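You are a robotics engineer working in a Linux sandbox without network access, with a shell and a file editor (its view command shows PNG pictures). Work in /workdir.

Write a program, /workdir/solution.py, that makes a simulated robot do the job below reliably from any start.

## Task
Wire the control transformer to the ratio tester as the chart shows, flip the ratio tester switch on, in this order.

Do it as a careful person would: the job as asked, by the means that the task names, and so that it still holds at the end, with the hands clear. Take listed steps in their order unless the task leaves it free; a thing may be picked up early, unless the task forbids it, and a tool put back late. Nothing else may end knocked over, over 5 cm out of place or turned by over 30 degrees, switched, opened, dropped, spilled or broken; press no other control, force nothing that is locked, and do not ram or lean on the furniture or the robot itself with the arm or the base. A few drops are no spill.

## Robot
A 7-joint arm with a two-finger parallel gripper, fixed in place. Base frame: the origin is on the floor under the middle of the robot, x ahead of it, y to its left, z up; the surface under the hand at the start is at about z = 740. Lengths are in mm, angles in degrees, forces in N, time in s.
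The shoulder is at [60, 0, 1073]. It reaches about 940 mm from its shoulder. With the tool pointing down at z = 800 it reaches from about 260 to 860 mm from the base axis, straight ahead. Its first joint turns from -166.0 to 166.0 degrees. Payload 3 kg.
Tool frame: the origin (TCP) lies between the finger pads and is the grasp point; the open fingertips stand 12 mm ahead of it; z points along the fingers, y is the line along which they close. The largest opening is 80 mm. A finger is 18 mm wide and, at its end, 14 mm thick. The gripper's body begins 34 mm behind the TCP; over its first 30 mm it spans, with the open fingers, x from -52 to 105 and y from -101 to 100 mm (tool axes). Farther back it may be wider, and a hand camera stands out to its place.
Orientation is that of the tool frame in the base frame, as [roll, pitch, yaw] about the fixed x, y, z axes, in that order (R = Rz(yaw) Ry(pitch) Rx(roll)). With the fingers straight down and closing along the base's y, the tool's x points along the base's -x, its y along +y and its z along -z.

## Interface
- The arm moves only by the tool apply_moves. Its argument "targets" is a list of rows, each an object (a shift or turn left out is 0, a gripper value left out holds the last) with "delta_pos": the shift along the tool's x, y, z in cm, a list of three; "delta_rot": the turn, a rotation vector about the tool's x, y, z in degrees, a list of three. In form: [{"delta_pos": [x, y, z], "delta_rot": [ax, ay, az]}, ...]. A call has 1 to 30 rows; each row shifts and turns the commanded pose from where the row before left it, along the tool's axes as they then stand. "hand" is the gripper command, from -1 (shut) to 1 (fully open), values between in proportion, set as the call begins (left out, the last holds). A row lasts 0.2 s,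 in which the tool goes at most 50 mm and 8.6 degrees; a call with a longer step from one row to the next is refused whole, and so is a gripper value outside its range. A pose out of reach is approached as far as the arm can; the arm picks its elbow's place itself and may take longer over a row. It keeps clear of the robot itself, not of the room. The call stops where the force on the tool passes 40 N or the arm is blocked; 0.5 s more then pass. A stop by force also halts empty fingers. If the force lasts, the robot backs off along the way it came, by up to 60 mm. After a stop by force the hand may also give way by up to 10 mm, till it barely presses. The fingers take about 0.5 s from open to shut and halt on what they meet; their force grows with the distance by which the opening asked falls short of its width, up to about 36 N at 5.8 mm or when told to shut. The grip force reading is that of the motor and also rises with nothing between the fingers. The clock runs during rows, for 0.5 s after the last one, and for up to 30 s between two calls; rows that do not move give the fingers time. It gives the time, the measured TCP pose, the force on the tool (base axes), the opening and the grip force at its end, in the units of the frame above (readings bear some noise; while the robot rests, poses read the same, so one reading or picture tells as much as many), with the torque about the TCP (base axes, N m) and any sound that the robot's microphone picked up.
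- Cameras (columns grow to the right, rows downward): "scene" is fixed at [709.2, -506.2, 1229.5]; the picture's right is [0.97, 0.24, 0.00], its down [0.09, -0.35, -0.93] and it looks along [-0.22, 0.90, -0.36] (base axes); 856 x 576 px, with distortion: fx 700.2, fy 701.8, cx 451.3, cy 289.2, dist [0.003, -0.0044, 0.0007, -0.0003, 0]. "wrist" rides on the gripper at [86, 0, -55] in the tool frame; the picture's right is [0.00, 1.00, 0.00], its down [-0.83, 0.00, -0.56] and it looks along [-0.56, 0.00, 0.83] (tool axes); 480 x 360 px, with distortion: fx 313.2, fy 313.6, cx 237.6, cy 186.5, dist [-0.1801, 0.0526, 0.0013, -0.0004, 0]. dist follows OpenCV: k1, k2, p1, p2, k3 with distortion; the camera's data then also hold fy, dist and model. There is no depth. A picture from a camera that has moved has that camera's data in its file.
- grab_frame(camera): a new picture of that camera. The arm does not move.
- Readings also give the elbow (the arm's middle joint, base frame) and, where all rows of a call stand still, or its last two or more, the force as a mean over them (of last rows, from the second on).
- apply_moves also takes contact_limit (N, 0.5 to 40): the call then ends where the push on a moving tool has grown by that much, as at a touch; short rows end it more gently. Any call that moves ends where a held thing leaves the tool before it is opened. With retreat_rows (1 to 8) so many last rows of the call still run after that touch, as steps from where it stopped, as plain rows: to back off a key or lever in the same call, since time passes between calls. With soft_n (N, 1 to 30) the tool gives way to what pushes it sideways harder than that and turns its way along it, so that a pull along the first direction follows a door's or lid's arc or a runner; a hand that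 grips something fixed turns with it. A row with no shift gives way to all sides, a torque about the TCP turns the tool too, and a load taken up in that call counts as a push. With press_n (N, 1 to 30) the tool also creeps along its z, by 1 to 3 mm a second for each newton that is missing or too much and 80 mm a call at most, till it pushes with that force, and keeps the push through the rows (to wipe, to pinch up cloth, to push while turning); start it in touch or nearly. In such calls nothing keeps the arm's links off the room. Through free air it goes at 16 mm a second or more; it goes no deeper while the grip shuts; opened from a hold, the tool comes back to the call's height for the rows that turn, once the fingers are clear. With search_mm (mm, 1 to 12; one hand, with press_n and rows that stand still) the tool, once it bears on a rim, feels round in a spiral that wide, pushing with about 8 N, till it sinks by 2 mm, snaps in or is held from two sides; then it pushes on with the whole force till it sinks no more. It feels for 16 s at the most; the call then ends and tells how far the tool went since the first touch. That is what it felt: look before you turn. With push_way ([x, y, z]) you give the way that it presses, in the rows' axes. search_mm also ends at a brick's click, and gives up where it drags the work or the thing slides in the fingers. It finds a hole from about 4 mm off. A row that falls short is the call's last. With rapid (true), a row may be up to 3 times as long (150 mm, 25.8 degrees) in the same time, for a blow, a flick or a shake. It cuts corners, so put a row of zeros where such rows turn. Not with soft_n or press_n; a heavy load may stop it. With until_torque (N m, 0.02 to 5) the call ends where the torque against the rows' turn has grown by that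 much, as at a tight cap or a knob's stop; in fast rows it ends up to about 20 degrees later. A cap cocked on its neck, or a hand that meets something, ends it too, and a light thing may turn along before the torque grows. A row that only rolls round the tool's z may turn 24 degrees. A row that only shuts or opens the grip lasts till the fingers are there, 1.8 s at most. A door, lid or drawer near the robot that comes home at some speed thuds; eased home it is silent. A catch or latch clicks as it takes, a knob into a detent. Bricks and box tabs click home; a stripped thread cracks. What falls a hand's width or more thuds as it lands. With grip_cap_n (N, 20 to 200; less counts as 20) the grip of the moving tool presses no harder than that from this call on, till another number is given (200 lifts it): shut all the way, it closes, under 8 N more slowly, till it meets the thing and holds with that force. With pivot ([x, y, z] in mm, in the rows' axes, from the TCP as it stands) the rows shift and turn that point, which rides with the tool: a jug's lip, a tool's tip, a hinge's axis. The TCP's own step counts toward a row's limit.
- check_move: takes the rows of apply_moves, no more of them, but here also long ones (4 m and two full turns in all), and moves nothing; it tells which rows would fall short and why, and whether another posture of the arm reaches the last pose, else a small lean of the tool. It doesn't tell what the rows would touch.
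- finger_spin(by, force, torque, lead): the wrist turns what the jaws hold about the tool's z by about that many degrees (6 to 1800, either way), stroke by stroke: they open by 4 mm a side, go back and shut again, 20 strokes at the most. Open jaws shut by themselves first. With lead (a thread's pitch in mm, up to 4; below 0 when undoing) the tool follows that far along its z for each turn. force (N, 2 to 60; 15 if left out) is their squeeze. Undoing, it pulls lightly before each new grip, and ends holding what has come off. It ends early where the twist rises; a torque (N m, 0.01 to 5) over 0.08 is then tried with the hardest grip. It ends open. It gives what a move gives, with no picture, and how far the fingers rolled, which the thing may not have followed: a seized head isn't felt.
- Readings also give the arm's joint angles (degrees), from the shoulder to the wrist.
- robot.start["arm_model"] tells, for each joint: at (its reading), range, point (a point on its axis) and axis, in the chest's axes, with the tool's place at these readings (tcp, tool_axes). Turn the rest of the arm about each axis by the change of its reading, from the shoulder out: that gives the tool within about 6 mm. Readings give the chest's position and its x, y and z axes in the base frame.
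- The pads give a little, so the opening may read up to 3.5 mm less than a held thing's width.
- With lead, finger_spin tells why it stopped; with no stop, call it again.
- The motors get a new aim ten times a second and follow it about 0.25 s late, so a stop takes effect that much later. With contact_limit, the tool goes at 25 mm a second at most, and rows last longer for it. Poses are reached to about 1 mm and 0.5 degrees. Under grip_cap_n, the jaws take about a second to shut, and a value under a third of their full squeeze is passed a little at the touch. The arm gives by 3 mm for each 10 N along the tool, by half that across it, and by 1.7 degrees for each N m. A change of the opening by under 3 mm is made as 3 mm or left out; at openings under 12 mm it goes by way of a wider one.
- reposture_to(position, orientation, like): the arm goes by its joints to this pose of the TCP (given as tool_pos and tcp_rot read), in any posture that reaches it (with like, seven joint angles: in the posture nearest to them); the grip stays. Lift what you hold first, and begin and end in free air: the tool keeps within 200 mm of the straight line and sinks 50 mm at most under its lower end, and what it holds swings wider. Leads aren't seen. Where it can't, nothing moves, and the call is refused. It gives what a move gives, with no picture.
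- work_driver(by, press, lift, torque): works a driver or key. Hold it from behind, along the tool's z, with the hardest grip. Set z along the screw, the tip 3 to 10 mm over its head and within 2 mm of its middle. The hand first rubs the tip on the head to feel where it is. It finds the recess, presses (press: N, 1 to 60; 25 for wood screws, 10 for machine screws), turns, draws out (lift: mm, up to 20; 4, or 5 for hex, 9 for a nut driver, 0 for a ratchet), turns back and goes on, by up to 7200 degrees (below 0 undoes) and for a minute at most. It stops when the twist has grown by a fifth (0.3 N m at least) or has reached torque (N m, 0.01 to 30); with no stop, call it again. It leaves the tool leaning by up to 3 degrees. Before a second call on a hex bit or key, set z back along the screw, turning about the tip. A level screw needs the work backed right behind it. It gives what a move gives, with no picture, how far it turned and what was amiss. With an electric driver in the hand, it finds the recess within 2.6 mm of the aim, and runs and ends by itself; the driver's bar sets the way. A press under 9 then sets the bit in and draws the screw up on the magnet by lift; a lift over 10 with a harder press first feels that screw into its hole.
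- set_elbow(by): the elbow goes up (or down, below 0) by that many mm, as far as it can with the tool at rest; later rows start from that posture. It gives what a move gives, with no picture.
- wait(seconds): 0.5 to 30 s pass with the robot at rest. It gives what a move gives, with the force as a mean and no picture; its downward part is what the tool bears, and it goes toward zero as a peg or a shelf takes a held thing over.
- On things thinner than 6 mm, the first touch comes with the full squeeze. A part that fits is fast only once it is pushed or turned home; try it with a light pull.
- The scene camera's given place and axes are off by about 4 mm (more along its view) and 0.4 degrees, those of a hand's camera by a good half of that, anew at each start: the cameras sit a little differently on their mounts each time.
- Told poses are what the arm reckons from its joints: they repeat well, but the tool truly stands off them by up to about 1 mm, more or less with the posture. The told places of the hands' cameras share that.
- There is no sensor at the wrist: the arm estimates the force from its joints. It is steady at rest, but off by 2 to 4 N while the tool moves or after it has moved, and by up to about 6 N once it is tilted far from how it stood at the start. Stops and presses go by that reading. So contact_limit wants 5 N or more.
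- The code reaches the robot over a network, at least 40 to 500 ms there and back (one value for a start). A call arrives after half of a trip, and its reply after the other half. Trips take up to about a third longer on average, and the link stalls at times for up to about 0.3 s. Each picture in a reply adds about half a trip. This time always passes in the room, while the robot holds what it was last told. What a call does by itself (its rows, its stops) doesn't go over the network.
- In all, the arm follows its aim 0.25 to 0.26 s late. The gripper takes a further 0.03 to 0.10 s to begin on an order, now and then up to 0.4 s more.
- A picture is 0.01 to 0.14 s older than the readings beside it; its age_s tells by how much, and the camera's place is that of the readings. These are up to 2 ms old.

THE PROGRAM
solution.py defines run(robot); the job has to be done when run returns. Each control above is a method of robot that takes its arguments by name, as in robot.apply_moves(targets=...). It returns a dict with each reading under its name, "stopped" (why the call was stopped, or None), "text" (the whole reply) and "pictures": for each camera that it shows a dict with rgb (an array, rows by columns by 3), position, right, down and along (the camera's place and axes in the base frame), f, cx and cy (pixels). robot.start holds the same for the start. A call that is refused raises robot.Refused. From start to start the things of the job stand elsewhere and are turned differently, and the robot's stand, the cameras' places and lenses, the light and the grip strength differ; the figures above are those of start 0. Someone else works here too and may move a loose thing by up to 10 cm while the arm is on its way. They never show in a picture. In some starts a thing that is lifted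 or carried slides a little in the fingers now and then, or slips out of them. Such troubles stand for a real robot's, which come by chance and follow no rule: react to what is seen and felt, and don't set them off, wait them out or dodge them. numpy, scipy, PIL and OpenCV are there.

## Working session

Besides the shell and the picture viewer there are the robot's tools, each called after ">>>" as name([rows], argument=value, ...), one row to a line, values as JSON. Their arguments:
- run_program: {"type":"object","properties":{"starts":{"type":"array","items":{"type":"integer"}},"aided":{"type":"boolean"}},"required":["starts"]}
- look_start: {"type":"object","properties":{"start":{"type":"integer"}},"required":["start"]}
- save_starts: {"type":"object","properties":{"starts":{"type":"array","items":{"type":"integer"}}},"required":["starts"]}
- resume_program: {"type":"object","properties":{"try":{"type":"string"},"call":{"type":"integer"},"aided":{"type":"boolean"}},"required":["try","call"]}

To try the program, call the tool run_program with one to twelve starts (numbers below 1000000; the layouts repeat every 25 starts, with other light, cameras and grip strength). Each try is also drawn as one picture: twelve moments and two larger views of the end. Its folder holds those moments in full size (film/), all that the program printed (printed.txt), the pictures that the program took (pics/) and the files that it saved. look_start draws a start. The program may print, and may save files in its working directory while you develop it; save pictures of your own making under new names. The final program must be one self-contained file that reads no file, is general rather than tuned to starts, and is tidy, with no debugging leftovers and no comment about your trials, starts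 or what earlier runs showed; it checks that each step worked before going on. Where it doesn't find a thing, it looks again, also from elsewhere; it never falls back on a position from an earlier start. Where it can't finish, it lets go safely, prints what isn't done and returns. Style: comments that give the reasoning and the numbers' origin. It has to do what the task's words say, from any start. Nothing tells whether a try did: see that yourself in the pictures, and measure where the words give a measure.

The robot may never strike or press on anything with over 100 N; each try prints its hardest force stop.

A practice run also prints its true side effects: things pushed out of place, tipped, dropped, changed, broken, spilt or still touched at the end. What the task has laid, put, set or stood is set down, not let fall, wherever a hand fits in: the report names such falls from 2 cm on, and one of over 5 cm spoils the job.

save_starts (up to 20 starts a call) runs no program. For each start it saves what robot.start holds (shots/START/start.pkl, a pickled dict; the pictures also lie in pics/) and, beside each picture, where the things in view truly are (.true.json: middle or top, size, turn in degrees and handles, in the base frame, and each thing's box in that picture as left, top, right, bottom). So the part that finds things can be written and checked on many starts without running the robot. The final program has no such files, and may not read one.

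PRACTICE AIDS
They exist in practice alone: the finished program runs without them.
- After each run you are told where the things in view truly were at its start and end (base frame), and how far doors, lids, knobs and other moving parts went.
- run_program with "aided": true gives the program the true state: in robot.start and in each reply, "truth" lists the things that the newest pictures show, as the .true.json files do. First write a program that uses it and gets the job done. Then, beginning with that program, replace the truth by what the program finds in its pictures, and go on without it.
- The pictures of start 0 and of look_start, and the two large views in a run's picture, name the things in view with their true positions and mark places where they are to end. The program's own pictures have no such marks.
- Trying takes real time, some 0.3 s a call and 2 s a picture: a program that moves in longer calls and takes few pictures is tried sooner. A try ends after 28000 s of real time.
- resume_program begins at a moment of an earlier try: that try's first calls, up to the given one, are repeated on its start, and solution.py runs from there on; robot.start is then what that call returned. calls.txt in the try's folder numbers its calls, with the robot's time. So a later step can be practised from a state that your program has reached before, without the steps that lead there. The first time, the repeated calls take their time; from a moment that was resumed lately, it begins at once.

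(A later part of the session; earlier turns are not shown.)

>>> run_program(starts=[1,2,3,4,7,8,20,9], aided=true)

```text
start 1: the program ran to its end; ended at 535 s after 272 calls; force stops 0; side effects: none; picture: runs/016_start1/film.png
truly, at the start (base frame, mm): red test lead middle [534.0, -48.0, 742.0]; red plug middle [567.0, 86.0, 746.0], turned -24.0 degrees; red plug middle [613.0, 65.0, 746.0], turned -24.0 degrees; black test lead middle [69.0, 530.0, 742.0]; black plug middle [72.0, 668.0, 746.0], turned -12.0 degrees; black plug middle [121.0, 658.0, 746.0], turned -12.0 degrees; yellow test lead middle [673.0, 40.0, 742.0]; yellow plug middle [732.0, 164.0, 746.0], turned -36.0 degrees; yellow plug middle [773.0, 135.0, 746.0], turned -36.0 degrees; blue test lead middle [181.0, 437.0, 742.0]; blue plug middle [217.0, 570.0, 746.0], turned -26.0 degrees; blue plug middle [262.0, 548.0, 746.0], turned -26.0 degrees; ratio tester switch middle [432.0, 460.0, 862.0], turned to -25.0 degrees (shut -25.0, open 25.0); control transformer middle [539.0, 271.0, 802.0], turned -64.0 degrees
truly, at the end (base frame, mm): red test lead middle [287.0, 347.0, 764.0]; red plug middle [426.0, 298.0, 790.0], turned -64.0 degrees; red plug middle [312.0, 503.0, 790.0], turned -45.0 degrees; black test lead middle [306.0, 321.0, 769.0]; black plug middle [441.0, 267.0, 790.0], turned -64.0 degrees; black plug middle [341.0, 475.0, 790.0], turned -45.0 degrees; yellow test lead middle [350.0, 259.0, 774.0]; yellow plug middle [492.0, 166.0, 790.0], turned -64.0 degrees; yellow plug middle [368.0, 446.0, 790.0], turned -45.0 degrees; blue test lead middle [338.0, 273.0, 767.0]; blue plug middle [462.0, 227.0, 790.0], turned -64.0 degrees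; blue plug middle [397.0, 418.0, 790.0], turned -45.0 degrees; ratio tester switch middle [445.0, 473.0, 862.0], turned to 25.0 degrees (shut -25.0, open 25.0); control transformer middle [539.0, 271.0, 802.0], turned -64.0 degrees
truly, parts that move: ratio tester switch turns from -25 (shut) to 25 (open) degrees: -25 at the start, -25 to 25 on the way, 25 at the end
[272|534s] end

start 2: the program ran to its end; ended at 582 s after 393 calls; force stops 0; side effects: none; picture: runs/016_start2/film.png
truly, at the start (base frame, mm): red test lead middle [556.0, 115.0, 742.0]; red plug middle [608.0, 243.0, 746.0], turned -33.0 degrees; red plug middle [650.0, 216.0, 746.0], turned -33.0 degrees; black test lead middle [175.0, 669.0, 742.0]; black plug middle [243.0, 738.0, 746.0], turned -9.0 degrees; black plug middle [292.0, 730.0, 746.0], turned -9.0 degrees; yellow test lead middle [579.0, -86.0, 742.0]; yellow plug middle [588.0, 52.0, 746.0], turned -14.0 degrees; yellow plug middle [637.0, 39.0, 746.0], turned -14.0 degrees; blue test lead middle [121.0, 520.0, 742.0]; blue plug middle [174.0, 647.0, 746.0], turned -33.0 degrees; blue plug middle [216.0, 620.0, 746.0], turned -33.0 degrees; ratio tester switch middle [396.0, 495.0, 862.0], turned to -25.0 degrees (shut -25.0, open 25.0); control transformer middle [547.0, 384.0, 802.0], turned -43.0 degrees
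truly, at the end (base frame, mm): red test lead middle [288.0, 384.0, 763.0]; red plug middle [433.0, 369.0, 790.0], turned -43.0 degrees; red plug middle [277.0, 538.0, 790.0], turned -44.0 degrees; black test lead middle [316.0, 367.0, 778.0]; black plug middle [306.0, 510.0, 790.0], turned -44.0 degrees; black plug middle [458.0, 345.0, 790.0], turned -42.0 degrees; yellow test lead middle [372.0, 307.0, 775.0]; yellow plug middle [333.0, 482.0, 790.0], turned -45.0 degrees; blue test lead middle [332.0, 311.0, 771.0]; blue plug middle [362.0, 454.0, 790.0], turned -45.0 degrees; blue plug middle [492.0, 315.0, 790.0], turned 130.0 degrees; ratio tester switch middle [410.0, 509.0, 862.0], turned to 25.0 degrees (shut -25.0, open 25.0); control transformer middle [547.0, 384.0, 802.0], turned -43.0 degrees
truly, parts that move: ratio tester switch turns from -25 (shut) to 25 (open) degrees: -25 at the start, -25 to 25 on the way, 25 at the end
[393|582s] end

start 3: the program ran to its end; ended at 1177 s after 1083 calls; force stops 0; side effects: none; picture: runs/016_start3/film.png
truly, at the start (base frame, mm): red test lead middle [383.0, -224.0, 742.0]; red plug middle [517.0, -190.0, 746.0], turned -86.0 degrees; red plug middle [520.0, -240.0, 746.0], turned -86.0 degrees; black test lead middle [558.0, 402.0, 744.0]; black plug middle [677.0, 467.0, 746.0], turned -74.0 degrees; black plug middle [697.0, 420.0, 746.0], turned -73.0 degrees; yellow test lead middle [502.0, -294.0, 742.0]; yellow plug middle [643.0, -310.0, 746.0], turned -118.0 degrees; yellow plug middle [619.0, -354.0, 746.0], turned -118.0 degrees; blue test lead middle [452.0, 372.0, 742.0]; blue plug middle [586.0, 404.0, 746.0], turned -87.0 degrees; blue plug middle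 [589.0, 354.0, 746.0], turned -85.0 degrees; ratio tester switch middle [630.0, 170.0, 862.0], turned to -25.0 degrees (shut -25.0, open 25.0)
truly, at the end (base frame, mm): red test lead middle [472.0, 184.0, 777.0]; red plug middle [574.0, 34.0, 790.0], turned -98.0 degrees; red plug middle [577.0, 285.0, 790.0], turned -90.0 degrees; black test lead middle [452.0, 233.0, 763.0]; black plug middle [577.0, 245.0, 790.0], turned -91.0 degrees; black plug middle [553.0, 305.0, 746.0], turned -60.0 degrees; yellow test lead middle [481.0, 52.0, 773.0]; yellow plug middle [554.0, -112.0, 790.0], turned -98.0 degrees; yellow plug middle [576.0, 205.0, 789.0], turned -90.0 degrees; blue test lead middle [477.0, 99.0, 765.0]; blue plug middle [564.0, -45.0, 790.0], turned -98.0 degrees; blue plug middle [577.0, 165.0, 790.0], turned -90.0 degrees; control transformer middle [652.0, -51.0, 802.0], turned -97.0 degrees
truly, parts that move: ratio tester switch turns from -25 (shut) to 25 (open) degrees: -25 at the start, -25 to -25 on the way, -25 at the end
[295|316s] TROUBLE the blue plug could not be taken fetch<connect<work<run [528 465 889] [ 48  31  -3 101   2  47  -3] [0.9, 1.3, 0.3]
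[627|722s] TROUBLE the hand was stopped (stopped in row 7: the force on the tool changed by as much as was asked; the commanded pose now lies on the row's line, as far al
[630|725s] TROUBLE the hand was stopped (short of its aim) move<let_go<put_away<work [418 254 885] [ -59   61   89  154 -108   66  -81] [15.3, -1.4, -7.4]
[707|793s] TROUBLE the black plug could not be taken fetch<connect<work<run [511 284 890] [ -56   82   85  140 -115   66 -115] [0.5, 2.4, 1.7]
[785|862s] TROUBLE the black plug could not be taken fetch<connect<work<run [511 285 889] [ -56   82   85  140 -116   66 -115] [-0.9, 2.0, 0.9]
[924|1033s] TROUBLE the black plug could not be taken fetch<connect<work<run [511 284 890] [ -56   79   84  140 -115   64 -113] [-0.4, 0.8, 1.1]
[1002|1102s] TROUBLE the black plug could not be taken fetch<connect<work<run [511 284 889] [ -56   82   85  140 -116   66 -114] [0.6, 0.0, 0.6]
[1083|1177s] TROUBLE the black plug could not be taken fetch<connect<work<run [511 285 889] [ -56   81   85  140 -115   65 -114] [0.7, 0.6, 0.9]
Not done: [('black', 'N')]
[1083|1177s] end

start 4: the program ran to its end; ended at 553 s after 314 calls; force stops 0; side effects: none; picture: runs/016_start4/film.png
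truly, at the start (base frame, mm): red test lead middle [547.0, -274.0, 742.0]; red plug middle [664.0, -241.0, 746.0], turned -62.0 degrees; red plug middle [688.0, -285.0, 746.0], turned -62.0 degrees; black test lead middle [554.0, 508.0, 742.0]; black plug middle [682.0, 557.0, 746.0], turned -79.0 degrees; black plug middle [692.0, 508.0, 746.0], turned -79.0 degrees; yellow test lead middle [342.0, -377.0, 742.0]; yellow plug middle [452.0, -294.0, 746.0], turned -64.0 degrees; yellow plug middle [474.0, -339.0, 746.0], turned -64.0 degrees; blue test lead middle [389.0, 279.0, 742.0]; blue plug middle [518.0, 329.0, 746.0], turned -79.0 degrees; blue plug middle [527.0, 280.0, 746.0], turned -79.0 degrees; ratio tester switch middle [631.0, 170.0, 862.0], turned to -25.0 degrees (shut -25.0, open 25.0); control transformer middle [611.0, -11.0, 802.0], turned -96.0 degrees
truly, at the end (base frame, mm): red test lead middle [462.0, 175.0, 761.0]; red plug middle [531.0, 72.0, 790.0], turned -97.0 degrees; red plug middle [576.0, 285.0, 790.0], turned -90.0 degrees; black test lead middle [462.0, 157.0, 767.0]; black plug middle [527.0, 38.0, 790.0], turned -96.0 degrees; black plug middle [577.0, 245.0, 790.0], turned -90.0 degrees; yellow test lead middle [453.0, 75.0, 773.0]; yellow plug middle [515.0, -75.0, 790.0], turned -97.0 degrees; yellow plug middle [577.0, 205.0, 790.0], turned -90.0 degrees; blue test lead middle [498.0, 50.0, 758.0]; blue plug middle [576.0, 165.0, 790.0], turned -90.0 degrees; blue plug middle [523.0, -8.0, 790.0], turned -96.0 degrees; ratio tester switch middle [650.0, 170.0, 862.0], turned to 25.0 degrees (shut -25.0, open 25.0); control transformer middle [611.0, -11.0, 802.0], turned -96.0 degrees
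truly, parts that move: ratio tester switch turns from -25 (shut) to 25 (open) degrees: -25 at the start, -25 to 25 on the way, 25 at the end
[314|552s] end

start 7: the program ran to its end; ended at 3290 s after 2375 calls; force stops 0; side effects: none; picture: runs/016_start7/film.png
truly, at the start (base frame, mm): red test lead middle [705.0, 57.0, 744.0]; red plug middle [708.0, 198.0, 747.0], turned -12.0 degrees; red plug middle [757.0, 183.0, 747.0], turned -11.0 degrees; black test lead middle [63.0, 582.0, 742.0]; black plug middle [114.0, 710.0, 746.0], turned -32.0 degrees; black plug middle [157.0, 683.0, 746.0], turned -32.0 degrees; yellow test lead middle [734.0, 97.0, 743.0]; yellow plug middle [838.0, 188.0, 746.0], turned -60.0 degrees; yellow plug middle [863.0, 145.0, 746.0], turned -57.0 degrees; blue test lead middle [221.0, 473.0, 742.0]; blue plug middle [303.0, 584.0, 746.0], turned -47.0 degrees; blue plug middle [337.0, 548.0, 746.0], turned -47.0 degrees; ratio tester switch middle [502.0, 531.0, 862.0], turned to -25.0 degrees (shut -25.0, open 25.0); control transformer middle [595.0, 365.0, 802.0], turned -74.0 degrees
truly, at the end (base frame, mm): red test lead middle [357.0, 405.0, 775.0]; red plug middle [489.0, 412.0, 790.0], turned -74.0 degrees; red plug middle [383.0, 574.0, 790.0], turned -45.0 degrees; black test lead middle [359.0, 411.0, 763.0]; black plug middle [499.0, 379.0, 790.0], turned -75.0 degrees; black plug middle [411.0, 545.0, 790.0], turned -45.0 degrees; yellow test lead middle [436.0, 296.0, 756.0]; yellow plug middle [531.0, 187.0, 746.0], turned -147.0 degrees; yellow plug middle [529.0, 269.0, 790.0], turned -74.0 degrees; blue test lead middle [385.0, 368.0, 763.0]; blue plug middle [512.0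, 335.0, 790.0], turned -74.0 degrees; blue plug middle [468.0, 489.0, 790.0], turned -45.0 degrees; ratio tester switch middle [502.0, 531.0, 862.0], turned to -25.0 degrees (shut -25.0, open 25.0); control transformer middle [595.0, 365.0, 802.0], turned -74.0 degrees
truly, parts that move: ratio tester switch turns from -25 (shut) to 25 (open) degrees: -25 at the start, -25 to -25 on the way, -25 at the end
[506|805s] TROUBLE the yellow plug could not be taken fetch<connect<work<run [605 118 890] [ 84  62 -80 120  69  68   3] [-2.6, 0.8, 0.5]
[773|1164s] TROUBLE the yellow plug could not be taken fetch<connect<work<run [606 117 890] [ 84  61 -80 119  68  68   3] [-1.8, 0.2, 0.3]
[1040|1519s] TROUBLE the yellow plug could not be taken fetch<connect<work<run [606 117 890] [ 84  61 -80 120  68  68   3] [-2.9, -0.1, 0.7]
[1307|1874s] TROUBLE the yellow plug could not be taken fetch<connect<work<run [605 117 890] [ 84  62 -80 119  69  69   3] [-3.2, -1.1, 1.6]
[1574|2229s] TROUBLE the yellow plug could not be taken fetch<connect<work<run [606 117 890] [ 83  62 -80 119  69  69   3] [-2.9, 1.6, 0.6]
[1841|2582s] TROUBLE the yellow plug could not be taken fetch<connect<work<run [605 116 889] [ 83  62 -80 119  69  69   2] [-2.0, 1.1, 1.4]
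[2108|2936s] TROUBLE the yellow plug could not be taken fetch<connect<work<run [606 117 889] [ 84  62 -80 119  69  69   3] [-0.9, 0.6, -0.5]
[2375|3290s] TROUBLE the yellow plug could not be taken fetch<connect<work<run [606 117 890] [ 83  60 -79 120  68  67   3] [-2.2, -2.1, 1.8]
Not done: [('yellow', 'X1')]
[2375|3290s] end

start 8: the program ran to its end; ended at 680 s after 408 calls; force stops 0; side effects: none; picture: runs/016_start8/film.png
truly, at the start (base frame, mm): red test lead middle [546.0, 152.0, 742.0]; red plug middle [574.0, 287.0, 746.0], turned -22.0 degrees; red plug middle [621.0, 268.0, 746.0], turned -22.0 degrees; black test lead middle [220.0, 699.0, 742.0]; black plug middle [269.0, 829.0, 746.0], turned -31.0 degrees; black plug middle [312.0, 803.0, 746.0], turned -31.0 degrees; yellow test lead middle [747.0, 164.0, 742.0]; yellow plug middle [818.0, 282.0, 746.0], turned -41.0 degrees; yellow plug middle [856.0, 249.0, 746.0], turned -41.0 degrees; blue test lead middle [337.0, 614.0, 742.0]; blue plug middle [362.0, 744.0, 746.0], turned -11.0 degrees; blue plug middle [411.0, 735.0, 746.0], turned -11.0 degrees; ratio tester switch middle [502.0, 531.0, 862.0], turned to -25.0 degrees (shut -25.0, open 25.0)
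truly, at the end (base frame, mm): red test lead middle [442.0, 482.0, 766.0]; red plug middle [382.0, 574.0, 790.0], turned -45.0 degrees; red plug middle [582.0, 443.0, 790.0], turned -46.0 degrees; black test lead middle [448.0, 417.0, 768.0]; black plug middle [606.0, 419.0, 789.0], turned -45.0 degrees; black plug middle [411.0, 545.0, 790.0], turned -45.0 degrees; yellow test lead middle [509.0, 363.0, 772.0]; yellow plug middle [686.0, 338.0, 790.0], turned -46.0 degrees; yellow plug middle [440.0, 518.0, 790.0], turned -45.0 degrees; blue test lead middle [502.0, 383.0, 782.0]; blue plug middle [468.0, 489.0, 790.0], turned -45.0 degrees; blue plug middle [638.0, 386.0, 790.0], turned -35.0 degrees; ratio tester switch middle [516.0, 544.0, 862.0], turned to 25.0 degrees (shut -25.0, open 25.0); control transformer middle [697.0, 453.0, 802.0], turned -45.0 degrees
truly, parts that move: ratio tester switch turns from -25 (shut) to 25 (open) degrees: -25 at the start, -25 to 25 on the way, 25 at the end
[408|680s] end

start 20: the program ran to its end; ended at 595 s after 301 calls; force stops 0; side effects: none; picture: runs/016_start20/film.png
truly, at the start (base frame, mm): red test lead middle [564.0, 57.0, 742.0]; red plug middle [648.0, 166.0, 746.0], turned -48.0 degrees; red plug middle [681.0, 129.0, 746.0], turned -48.0 degrees; black test lead middle [96.0, 660.0, 742.0]; black plug middle [161.0, 782.0, 746.0], turned -39.0 degrees; black plug middle [200.0, 751.0, 746.0], turned -39.0 degrees; yellow test lead middle [792.0, 113.0, 742.0]; yellow plug middle [854.0, 236.0, 746.0], turned -37.0 degrees; yellow plug middle [894.0, 206.0, 746.0], turned -37.0 degrees; blue test lead middle [234.0, 385.0, 742.0]; blue plug middle [283.0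, 514.0, 746.0], turned -31.0 degrees; blue plug middle [325.0, 488.0, 746.0], turned -31.0 degrees; ratio tester switch middle [467.0, 495.0, 862.0], turned to -25.0 degrees (shut -25.0, open 25.0)
truly, at the end (base frame, mm): red test lead middle [381.0, 426.0, 775.0]; red plug middle [565.0, 429.0, 790.0], turned -51.0 degrees; red plug middle [347.0, 538.0, 790.0], turned -44.0 degrees; black test lead middle [421.0, 378.0, 771.0]; black plug middle [586.0, 403.0, 790.0], turned -51.0 degrees; black plug middle [376.0, 510.0, 790.0], turned -45.0 degrees; yellow test lead middle [470.0, 320.0, 774.0]; yellow plug middle [659.0, 315.0, 790.0], turned -51.0 degrees; yellow plug middle [404.0, 481.0, 790.0], turned -45.0 degrees; blue test lead middle [484.0, 336.0, 775.0]; blue plug middle [433.0, 454.0, 790.0], turned -45.0 degrees; blue plug middle [616.0, 368.0, 790.0], turned -51.0 degrees; ratio tester switch middle [480.0, 509.0, 862.0], turned to 25.0 degrees (shut -25.0, open 25.0); control transformer middle [681.0, 428.0, 802.0], turned -51.0 degrees
truly, parts that move: ratio tester switch turns from -25 (shut) to 25 (open) degrees: -25 at the start, -25 to 25 on the way, 25 at the end
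[301|594s] end

start 9: the program ran to its end; ended at 489 s after 292 calls; force stops 0; side effects: none; picture: runs/016_start9/film.png
truly, at the start (base frame, mm): red test lead middle [686.0, 133.0, 742.0]; red plug middle [716.0, 267.0, 746.0], turned -23.0 degrees; red plug middle [762.0, 248.0, 746.0], turned -23.0 degrees; black test lead middle [164.0, 725.0, 742.0]; black plug middle [279.0, 803.0, 746.0], turned -66.0 degrees; black plug middle [299.0, 757.0, 746.0], turned -66.0 degrees; yellow test lead middle [751.0, 71.0, 742.0]; yellow plug middle [794.0, 202.0, 746.0], turned -28.0 degrees; yellow plug middle [838.0, 179.0, 746.0], turned -28.0 degrees; blue test lead middle [303.0, 541.0, 742.0]; blue plug middle [312.0, 679.0, 746.0], turned -14.0 degrees; blue plug middle [361.0, 667.0, 746.0], turned -14.0 degrees; ratio tester switch middle [538.0, 566.0, 862.0], turned to -25.0 degrees (shut -25.0, open 25.0)
truly, at the end (base frame, mm): red test lead middle [439.0, 457.0, 764.0]; red plug middle [586.0, 449.0, 790.0], turned -37.0 degrees; red plug middle [418.0, 608.0, 790.0], turned -45.0 degrees; black test lead middle [462.0, 429.0, 771.0]; black plug middle [614.0, 429.0, 790.0], turned -36.0 degrees; black plug middle [446.0, 580.0, 790.0], turned -45.0 degrees; yellow test lead middle [527.0, 378.0, 771.0]; yellow plug middle [475.0, 553.0, 790.0], turned -45.0 degrees; blue test lead middle [527.0, 387.0, 773.0]; blue plug middle [503.0, 525.0, 790.0], turned -45.0 degrees; blue plug middle [651.0, 403.0, 790.0], turned -36.0 degrees; ratio tester switch middle [551.0, 579.0, 862.0], turned to 25.0 degrees (shut -25.0, open 25.0); control transformer middle [698.0, 477.0, 802.0], turned -36.0 degrees
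truly, parts that move: ratio tester switch turns from -25 (shut) to 25 (open) degrees: -25 at the start, -25 to 25 on the way, 25 at the end
[292|489s] end
```

```bash
cd /workdir && ls && wc -l src/*.py && ls runs 2>/dev/null | tail -30
```

```text
__pycache__
base.py
build.sh
chk.py
ed.py
exp1.py
kin.py
lg.py
lp.py
pics
rp.py
runs
shots
solution.py
src
start0
t1.py
t10.py
t11.py
t12.py
t13.py
t14.py
t15.py
t16.py
t2.py
t20.py
t3.py
t4.py
t5.py
t6.py
t7.py
t8.py
t9.py
tools.py
tv.py
v
  186 src/a_head.py
  241 src/b_view.py
  148 src/c_bench.py
  203 src/d_arm.py
  648 src/e_job.py
   39 src/z_debug.py
 1465 total
008_start45
008_start46
008_start47
008_start49
009_start3
010_start5
011_start0
012_start0
013_start12
013_start5
014_start12
014_start13
014_start20
014_start5
015_start0
015_start1
015_start2
015_start3
015_start4
015_start6
015_start7
015_start8
016_start1
016_start2
016_start20
016_start3
016_start4
016_start7
016_start8
016_start9
```

```bash
cd /workdir && cat src/a_head.py src/b_view.py
```

```text
"""Wires a control transformer to a ratio tester with four test leads and switches the tester on.

The wrist camera finds the two instruments and the plugs. Each plug is pinched by its sides, carried
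round the front of the instruments, lined up on its socket from a close picture and pushed in till it
snaps. Only when all eight plugs are seen to be home is the switch pushed over.

Lengths are in mm, angles in degrees, forces in N. A "local" frame has f ahead, l to the left and z up.
"""
import functools
import itertools
from collections import namedtuple

import cv2
import numpy as np
from scipy.spatial.transform import Rotation

# ---------------------------------------------------------------------------------------------------
# The job and its things. Sizes were measured in calibrated wrist pictures; places are always looked for.
# ---------------------------------------------------------------------------------------------------

# The chart "RATIO TEST T120": lead colour -> (tester socket, transformer socket).
CHART = {"red": ("H1", "230 V"), "black": ("H2", "N"), "yellow": ("X1", "24 V"), "blue": ("X2", "0 V")}

TABLE = 740.0               # height of the bench top
SOCKET_Z = TABLE + 50.0     # both socket rows
PLUG_Z = TABLE + 6.5        # axis of a lying plug, whose body is 13 mm square
PLUG_NOSE = 13.0            # from a plug's middle to its body's front, which meets the panel when home
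PLUG_TIP = 27.0             # ... and to the tip of its pin
PLUG_BODY = 30.0            # length of the body, which tapers into the cable behind that
LEAD_LENGTH = 430.0         # from plug to plug

# Instruments as boxes (f0, f1, l0, l1, top) about the middle of the socket panel, f pointing inwards.
# The first box is the one that is recognised by its paint.
TESTER = dict(name="tester", paint="slate", painted_front=False,
              sockets={"H1": 60.0, "H2": 20.0, "X1": -20.0, "X2": -60.0},
              boxes=[(0, 170, -98, 98, TABLE + 100),       # case
                     (32, 68, -62, -48, TABLE + 131),      # switch lever, either way
                     (70, 100, -120, 120, TABLE + 8),      # bolted feet
                     (280, 480, -360, 90, TABLE + 300)])   # the chart on its stand behind it
TRANSFORMER = dict(name="transformer", paint="brown", painted_front=True,
                   sockets={"230 V": 74.0, "N": 40.0, "0 V": -6.0, "12 V": -40.0, "24 V": -74.0},
                   boxes=[(0, 20, -95, 95, TABLE + 96),    # terminal panel
                          (20, 140, -45, 45, TABLE + 100), # coil
                          (63, 113, -50, 50, TABLE + 124), # core
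                          (20, 150, -66, 66, TABLE + 5)])  # base plate
LEVER = (50.0, -55.0, TABLE + 102)      # the switch's pivot in the tester's frame


class Trouble(Exception):
    """A step did not work; the caller looks again and retries."""


# ---------------------------------------------------------------------------------------------------
# Geometry
# ---------------------------------------------------------------------------------------------------

UP = np.array([0.0, 0.0, 1.0])


def turn(axis, degrees):
    """Rotation matrix about a unit axis."""
    x, y, z = axis
    cross = np.array([[0, -z, y], [z, 0, -x], [-y, x, 0]])
    angle = np.radians(degrees)
    return np.eye(3) + np.sin(angle) * cross + (1 - np.cos(angle)) * cross @ cross


def way(heading):
    """Level unit vector(s) for heading(s)."""
    angle = np.radians(heading)
    return np.stack([np.cos(angle), np.sin(angle), np.zeros_like(angle)], -1)


def heading_of(vector):
    return float(np.degrees(np.arctan2(vector[1], vector[0])))


def wrap(angle):
    return (angle + 180.0) % 360.0 - 180.0


def at_height(point, z):
    return np.array([point[0], point[1], z], float)


def apart(a, b):
    """Distance in plan."""
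    return float(np.hypot(a[0] - b[0], a[1] - b[1]))


def grid(*axes):
    """All combinations of the values along the axes, as rows."""
    return np.stack(np.meshgrid(*axes, indexing="ij"), -1).reshape(-1, len(axes)).astype(float)


def place(local, poses):
    """Local points (n, 3) or (m, n, 3) in the base frame, for m poses given as rows of x, y, heading."""
    ahead = way(poses[:, 2:3])
    left = way(poses[:, 2:3] + 90)
    origin = poses[:, None, :] * [1, 1, 0]
    return origin + local[..., :1] * ahead + local[..., 1:2] * left + local[..., 2:] * UP


def climb(score, pose, step, rounds):
    """Raises score(poses) over x, y, heading on a small grid that follows the best and then halves."""
    pose, offsets = np.array(pose, float), grid(*[(0, -1, 1)] * 3) * step
    for _ in range(rounds):
        for _ in range(8):
            values = score(pose + offsets)
            best = int(np.argmax(values))
            pose = pose + offsets[best]
            if best == 0:
                break
        offsets = offsets / 2
    return pose, float(values[best])


def sample(layer, xy):
    """Interpolated values of a picture at (column, row) places of any shape; 0 outside it."""
    flat = np.asarray(xy, np.float32).reshape(-1, 2)
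    padded = np.resize(flat, (len(flat) // 1024 + 1, 1024, 2))    # remap takes under 32768 in a row
    values = cv2.remap(layer, padded, None, cv2.INTER_LINEAR, borderValue=0)
    return values.reshape(-1, *layer.shape[2:])[:len(flat)].reshape(xy.shape[:-1] + layer.shape[2:])


def disc(diameter):
    return cv2.getStructuringElement(cv2.MORPH_ELLIPSE, (diameter, diameter))


def peak(response):
    """Column and row of a picture's maximum, to a fraction of a pixel (by a parabola each way)."""
    row, column = np.add(np.unravel_index(np.argmax(response[1:-1, 1:-1]), np.subtract(response.shape, 2)), 1)

    def vertex(before, at, after):
        return np.clip((after - before) / max(2 * (2 * at - before - after), 1e-9), -1, 1)

    return np.array([column + vertex(*response[row, column - 1:column + 2]),
                     row + vertex(*response[row - 1:row + 2, column])])


class Instrument:
    """The tester or the transformer at a pose (x, y, heading) of its panel's middle."""

    def __init__(self, model, pose):
        self.model, self.name, self.sockets = model, model["name"], model["sockets"]
        self.pose = np.array(pose, float)
        self.plugged = set()

    @property
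    def heading(self):
        return self.pose[2]

    def point(self, f, l, z):
        return place(np.array([[f, l, z]], float), self.pose[None])[0, 0]

    def local(self, points):
        return (points - self.pose * [1, 1, 0]) @ turn(UP, self.heading)

    def plug_box(self, socket):
        """Body and strain relief of a plug that is home."""
        return -41, 0, self.sockets[socket] - 7, self.sockets[socket] + 7, SOCKET_Z + 7

    def boxes(self):
        return self.model["boxes"] + [self.plug_box(socket) for socket in self.plugged]

    def distance(self, points, boxes=None):
        """Distance from the points to the nearest box; below 0 inside one."""
        f, l, z = self.local(points).T
        nearest = np.inf
        for f0, f1, l0, l1, top in self.boxes() if boxes is None else boxes:
            gaps = np.stack([np.maximum(f0 - f, f - f1), np.maximum(l0 - l, l - l1), z - top])
            outside = np.sqrt((np.maximum(gaps, 0) ** 2).sum(0))
            nearest = min(nearest, (outside + np.minimum(gaps.max(0), 0)).min())
        return float(nearest)

    def hides(self, eye, points, margin):
        """Whether the line of sight from the eye to each point passes through a box grown by the margin."""
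        eye, rays = self.local(eye), self.local(points) - self.local(eye) + 1e-9
        hidden = np.zeros(points.shape[:-1], bool)
        for f0, f1, l0, l1, top in self.boxes():
            floor = SOCKET_Z - 7 if f1 <= 0 else TABLE      # one sees under an inserted plug
            near = (np.array([f0, l0, floor]) - margin - eye) / rays
            far = (np.array([f1, l1, top]) + margin - eye) / rays
            enter, leave = np.minimum(near, far).max(-1), np.maximum(near, far).min(-1)
            hidden |= (enter < leave) & (enter < 1) & (leave > 0)
        return hidden


# ---------------------------------------------------------------------------------------------------
# Pictures
# ---------------------------------------------------------------------------------------------------

class View:
    """A wrist picture, its camera, and its colours relative to the grey-white bench top."""

    def __init__(self, picture, tool, opening, mount_error, white):
        self.tool_at, self.tool_axes = tool
        self.eye = np.array(picture["position"], float) + self.tool_axes @ mount_error
        u, _, vt = np.linalg.svd(np.array([picture["right"], picture["down"], picture["along"]], float))
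        self.axes = u @ vt
        self.matrix = np.array([[picture["f"], 0, picture["cx"]],
                                [0, picture.get("fy", picture["f"]), picture["cy"]], [0, 0, 1]], float)
        self.dist = np.array(picture.get("dist", np.zeros(5)), float)
        raw = cv2.GaussianBlur(picture["rgb"].astype(np.float32), (0, 0), 0.6)
        self.free = self.outside_fingers(raw.shape[:2], opening)
        self.white = self.bench_colour(raw, white)
        self.rgb = raw / self.white

    def outside_fingers(self, shape, opening):
        """1 where the picture shows the room, 0 on the fingers (their outline, grown by 1 mm)."""
        free = np.ones(shape, np.float32)
        for side in (-1, 1):
            for inner, outer, zs in ((-1, 15, (-7, 13)), (6, 21, (-15, -6)), (10, 28, (-30, -14))):
                corners = grid((-10, 10), side * (opening / 2 + np.array([inner, outer])), zs)
                outline = self.project(self.tool_at + corners @ self.tool_axes.T)
                cv2.fillConvexPoly(free, cv2.convexHull(np.int32(outline)), 0)
        return free

    def bench_colour(self, raw, before):
        """The brighter of the nearly grey pixels are bench top; with too few, the last estimate holds."""
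        pixels = raw[self.free > 0][::7]
        cast = pixels / (np.float32([1, 1, 1]) if before is None else before)
        grey = pixels[cast.min(1) > (0.68 if before is None else 0.85) * cast.max(1)]
        if before is not None and len(grey) < 0.25 * len(pixels):
            return before
        return np.median(grey[grey.sum(1) >= np.percentile(grey.sum(1), 40)], 0)

    def project(self, points):
        seen = (np.asarray(points, np.float32) - np.float32(self.eye)) @ np.float32(self.axes.T)
        depth = np.maximum(seen[..., 2], 1)
        # The lens model holds only near the picture; places far outside it must stay outside.
        x, y = np.clip(seen[..., 0] / depth, -1.6, 1.6), np.clip(seen[..., 1] / depth, -1.6, 1.6)
        k1, k2, p1, p2, k3 = self.dist.tolist()
        r2 = x * x + y * y
        radial = 1 + r2 * (k1 + r2 * (k2 + r2 * k3))
        (fx, _, cx), (_, fy, cy) = self.matrix[:2].tolist()
        return np.stack([fx * (x * radial + 2 * p1 * x * y + p2 * (r2 + 2 * x * x)) + cx,
                         fy * (y * radial + p1 * (r2 + 2 * y * y) + 2 * p2 * x * y) + cy], -1)

    def ray(self, pixel):
        x, y = cv2.undistortPointsIter(np.array(pixel, float).reshape(1, 1, 2), self.matrix, self.dist,
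                                       None, None, (cv2.TERM_CRITERIA_COUNT, 30, 0)).ravel()
        ray = np.array([x, y, 1]) @ self.axes
        return ray / np.linalg.norm(ray)

    def drop(self, ray, z):
        """Where a line of sight comes down to height z."""
        return self.eye + ray * (z - self.eye[2]) / min(ray[2], -0.1)

    def colours(self, points):
        return sample(self.rgb, self.project(points))

    def shows(self, points):
        return sample(self.free, self.project(points)) > 0.99


def paint(rgb, name):
    """How much a colour (bench top = 1, 1, 1) looks like a paint, from 0 to 1.

    Lit from above they read: red (1.1, .34, .3), yellow (1.3, 1.1, .3), blue (.33, .55, .95), black
    (.33, .33, .33), brown (.62, .38, .27), slate (.57, .66, .77). Ratios to the brightest channel
    are used, as shade changes them little.
    """
    bright = np.maximum(rgb.max(-1), 1e-3)
    r, g, b = np.moveaxis(rgb, -1, 0) / np.maximum(bright, 0.25)

    def ramp(value, zero, one):
        return np.clip((value - zero) / (one - zero), 0, 1)

    if name == "red":       # the second term keeps out the orange-brown of wood and stains
        return ramp(r - g - 1.5 * np.maximum(g - b, 0), 0.1, 0.55) * ramp(bright, 0.3, 0.55)
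    if name == "yellow":
        return ramp(np.minimum(r, g) - b - np.maximum(r - g, 0), 0.04, 0.34) * ramp(bright, 0.4, 0.7)
    if name == "blue":
        return ramp(b - r, 0.15, 0.6) * ramp(bright, 0.3, 0.5)
    if name == "brown":
        return (ramp(r - g, 0.05, 0.28) * ramp(r - g, 0.62, 0.5) * ramp(g - b, 0.3, 0.2)
                * ramp(bright, 1.0, 0.8))
    if name == "slate":
        return (ramp(b - r, 0.06, 0.2) * ramp(b - r, 0.6, 0.45) * ramp(b - g, 0.01, 0.06)
                * ramp(rgb[..., 0], 0.85, 0.7) * ramp(bright, 0.3, 0.42))
    grey = ramp(np.ptp(rgb, axis=-1), 0.3, 0.17)
    if name == "black":
        return ramp(bright, 0.75, 0.42) * grey
    return ramp(bright, 0.4, 0.55) * grey       # bare bench top


def mount_error(view):
    """The camera's true place minus its told place, in tool axes, from a picture of the open fingers.

    Each dark pad ends in a wedge on its white finger. The wedge's point is a fixed spot of the hand and
    shows the same on any background, so the lines of sight to the two points meet at the camera.
    """
    grey = np.log(view.rgb.mean(-1) + 0.06)
    row, column = np.mgrid[-30:31, -30:31].astype(np.float32)
    across = column - np.where(row < 0, -0.48 * row, 0.60 * row)       # the two edges' slopes
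    wedge = -across * np.exp(-across ** 2 / 4.5) * ((abs(row) > 4) & (abs(row) < 27))
    normal, right_side = np.zeros((3, 3)), np.zeros(3)
    for side in (-1, 1):
        spot = view.tool_at + view.tool_axes @ [9.9, side * 48.7, -5.6]
        u, v = np.int32(view.project(spot)) - 28                       # search 8 mm each way
        response = cv2.filter2D(grey, -1, np.ascontiguousarray(wedge[:, ::-side]))
        ray = view.ray(peak(response[v:v + 57, u:u + 57]) + [u, v])
        across_ray = np.eye(3) - np.outer(ray, ray)
        normal += across_ray
        right_side += across_ray @ spot
    return (np.linalg.solve(normal, right_side) - view.eye) @ view.tool_axes


def outline_score(view, layer, model, poses, reach):
    """For each pose: how well the paint ends along the painted box's outline, 1 for all of it.

    An edge is part of the outline if just one of its two faces is painted and turned to the camera.
    The paint is compared `reach` mm to either side of it, square to the line of sight.
    """
    f0, f1, l0, l1, top = model["boxes"][0]
    low, high = np.array([f0, l0, TABLE], float), np.array([f1, l1, top], float)
    spots, faces = [], []
    for a, b in itertools.combinations(range(3), 2):
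        along = 3 - a - b
        for sign_a, sign_b in itertools.product((-1, 1), repeat=2):
            for share in np.linspace(0.15, 0.85, 4 + int(high[along] - low[along]) // 30):
                spot = low + share * (high - low)
                spot[a], spot[b] = (high if sign_a > 0 else low)[a], (high if sign_b > 0 else low)[b]
                spots.append(spot)
                faces.append([np.eye(3)[a] * sign_a, np.eye(3)[b] * sign_b])
    spots, faces = np.array(spots), np.array(faces)
    offset = view.eye - poses * [1, 1, 0]
    eye = np.stack([(offset * way(poses[:, 2])).sum(1), (offset * way(poses[:, 2] + 90)).sum(1), offset[:, 2]], 1)
    sight = eye[:, None] - spots
    shown = np.einsum("psk,sfk->psf", sight, faces) > 0
    shown &= model["painted_front"] | (faces[..., 0] >= 0)
    outward = np.cross(np.cross(faces[:, 0], faces[:, 1]), sight)
    other_face = np.where(shown[..., :1], faces[:, 1], faces[:, 0])
    outward *= (np.sign((outward * other_face).sum(-1)) * reach / np.linalg.norm(outward, axis=-1))[..., None]
    inner, outer = view.project(place(spots - outward, poses)), view.project(place(spots + outward, poses))
    on_outline = shown[..., 0] != shown[..., 1]
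    step = (sample(layer, inner) - sample(layer, outer)) * sample(view.free, inner) * sample(view.free, outer)
    return (step * on_outline).sum(1) / np.maximum(on_outline.sum(1), 1)


def fit_instrument(view, model, pose):
    """Fits an instrument's outline near a pose; gives the pose and its score."""
    layer = np.float32(paint(view.rgb, model["paint"]))
    for reach, blur in ((8, 2.5), (2.5, 1.0)):
        soft = cv2.GaussianBlur(layer, (0, 0), blur)
        pose, score = climb(lambda poses: outline_score(view, soft, model, poses, reach), pose,
                            np.array([0.5, 0.5, 0.35]) * reach, 3)
    return pose, score


def search_instrument(view, model, shoulder):
    """The best pose of an instrument in the whole picture, with its panel turned towards the robot."""
    layer = np.float32(paint(view.rgb, model["paint"]))
    f0, f1, _, _, top = model["boxes"][0]
    step = 10 if f1 - f0 < 50 else 16           # about half the painted box's thickness, at the most
    tops = grid(np.arange(-600, 601, step), np.arange(-600, 601, step), [top]) + at_height(view.eye, 0)
    tops = tops[sample(cv2.blur(layer, (5, 5)) * view.free, view.project(tops)) > 0.35]
    if not len(tops):
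        return None, 0.0
    tops = tops[::len(tops) // 700 + 1]
    facing = np.degrees(np.arctan2(tops[:, 1] - shoulder[1], tops[:, 0] - shoulder[0]))
    soft, guesses = cv2.GaussianBlur(layer, (0, 0), 3), []
    for skew in range(-63, 64, 9):
        poses = tops - way(facing + skew) * (f0 + f1) / 2
        poses[:, 2] = facing + skew
        scores = outline_score(view, soft, model, poses, step)
        guesses.append((scores.max(), poses[np.argmax(scores)]))
    guesses.sort(key=lambda guess: -guess[0])
    return max((fit_instrument(view, model, pose) for _, pose in guesses[:3]), key=lambda fit: fit[1])


def find_socket(view, instrument, socket):
    """The middle of a socket near its expected place and its contrast with the panel (0 to 1); None out of view.

    The panel is redrawn as seen from the front, at 0.5 mm a pixel, and searched for a 16 mm disc that
    differs from it. The line of sight to that disc is then cut with the sockets' known height.
    """
    centre = instrument.point(0, instrument.sockets[socket], SOCKET_Z)
    left = way(instrument.heading + 90)
    offsets = np.arange(-48, 49) / 2
    points = centre + offsets[None, :, None] * left + offsets[:, None, None] * UP
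    if not view.shows(points[32:65, 32:65]).all():
        return None
    rgb = view.colours(points)
    # The grey sockets lack the brown panel's colour; the coloured ones are darker than the white panel.
    plain = (rgb[..., 0] - rgb[..., 2]) / (rgb.max(-1) + 0.02) if instrument.model["painted_front"] else rgb.min(-1)
    panel = np.median(plain[:64, 20:-20][view.shows(points[:64, 20:-20])])
    differs = np.float32(np.clip(1 - plain / max(panel, 0.1), 0, 1))
    radius = np.hypot(*np.meshgrid(offsets[24:-24], offsets[24:-24]))
    inside, ring = radius < 7.7, (radius > 8.2) & (radius < 12)
    response = cv2.filter2D(differs, -1, np.float32(inside / inside.sum() - ring / ring.sum()))
    window = response[24:-24, 36:-36]           # 12 mm up and down, 6 mm to the sides
    sideways, upwards = (peak(window) - [12, 24]) / 2
    ray = centre + sideways * left + upwards * UP - view.eye
    return view.drop(ray / np.linalg.norm(ray), SOCKET_Z), float(window.max())


def find_nose(view, colour, middle, axes):
    """Where a held plug is, from the front end of its body: (ahead, left) of `middle`, and a score 0 to 1."""
    offsets = np.arange(-72, 73) / 4
    nose = middle + axes[:, 0] * PLUG_NOSE
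    points = nose + offsets[:, None, None] * axes[:, 0] + offsets[None, :, None] * axes[:, 1]
    rgb = view.colours(points)
    if colour == "black":
        rgb = rgb / max(np.percentile(rgb[80:].max(-1), 70), 0.5)       # the hand shades the bench
    f, l = np.abs(np.meshgrid(offsets[32:-32], offsets[32:-32], indexing="ij"))
    behind = offsets[32:-32, None] < 0
    body = behind & (f < 7) & (l < 6.8)
    around = ~body & (f < np.where(behind, 7, 3)) & (l < 9.5) & (l > 2.8)       # without the pin
    kernel = np.float32(body / body.sum() - around / around.sum())
    window = cv2.filter2D(np.float32(paint(rgb, colour)), -1, kernel)[32:-32, 56:-56]   # 10 along, 4 across
    left, ahead = (peak(window) - [16, 40]) / 4
    return np.array([ahead, left]), float(window.max())


def find_tail(view, colour, instrument, socket):
    """How far a plug stands out of its socket, from the shoulders at its body's rear, and a score 0 to 1."""
    offsets = np.arange(-60, 61) / 2
    f, l = np.meshgrid(offsets, offsets, indexing="ij")
    rear = np.stack([f - PLUG_BODY, l + instrument.sockets[socket], np.full(f.shape, SOCKET_Z)], -1)
    rgb = view.colours(place(rear.reshape(-1, 3), instrument.pose[None]).reshape(rear.shape))
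    f, l = f[36:-36, 36:-36], np.abs(l[36:-36, 36:-36])
    body, beside = (f > 0) & (f < 8) & (l < 6.5), (f < 0) & (f > -8) & (l > 4) & (l < 9)
    kernel = np.float32(body / body.sum() - beside / beside.sum())
    window = cv2.filter2D(np.float32(paint(rgb, colour)), -1, kernel)[30:73, 52:-52]    # 15 out, 6 in, 4 across
    return (30 - peak(window)[1]) / 2, float(window.max())
```

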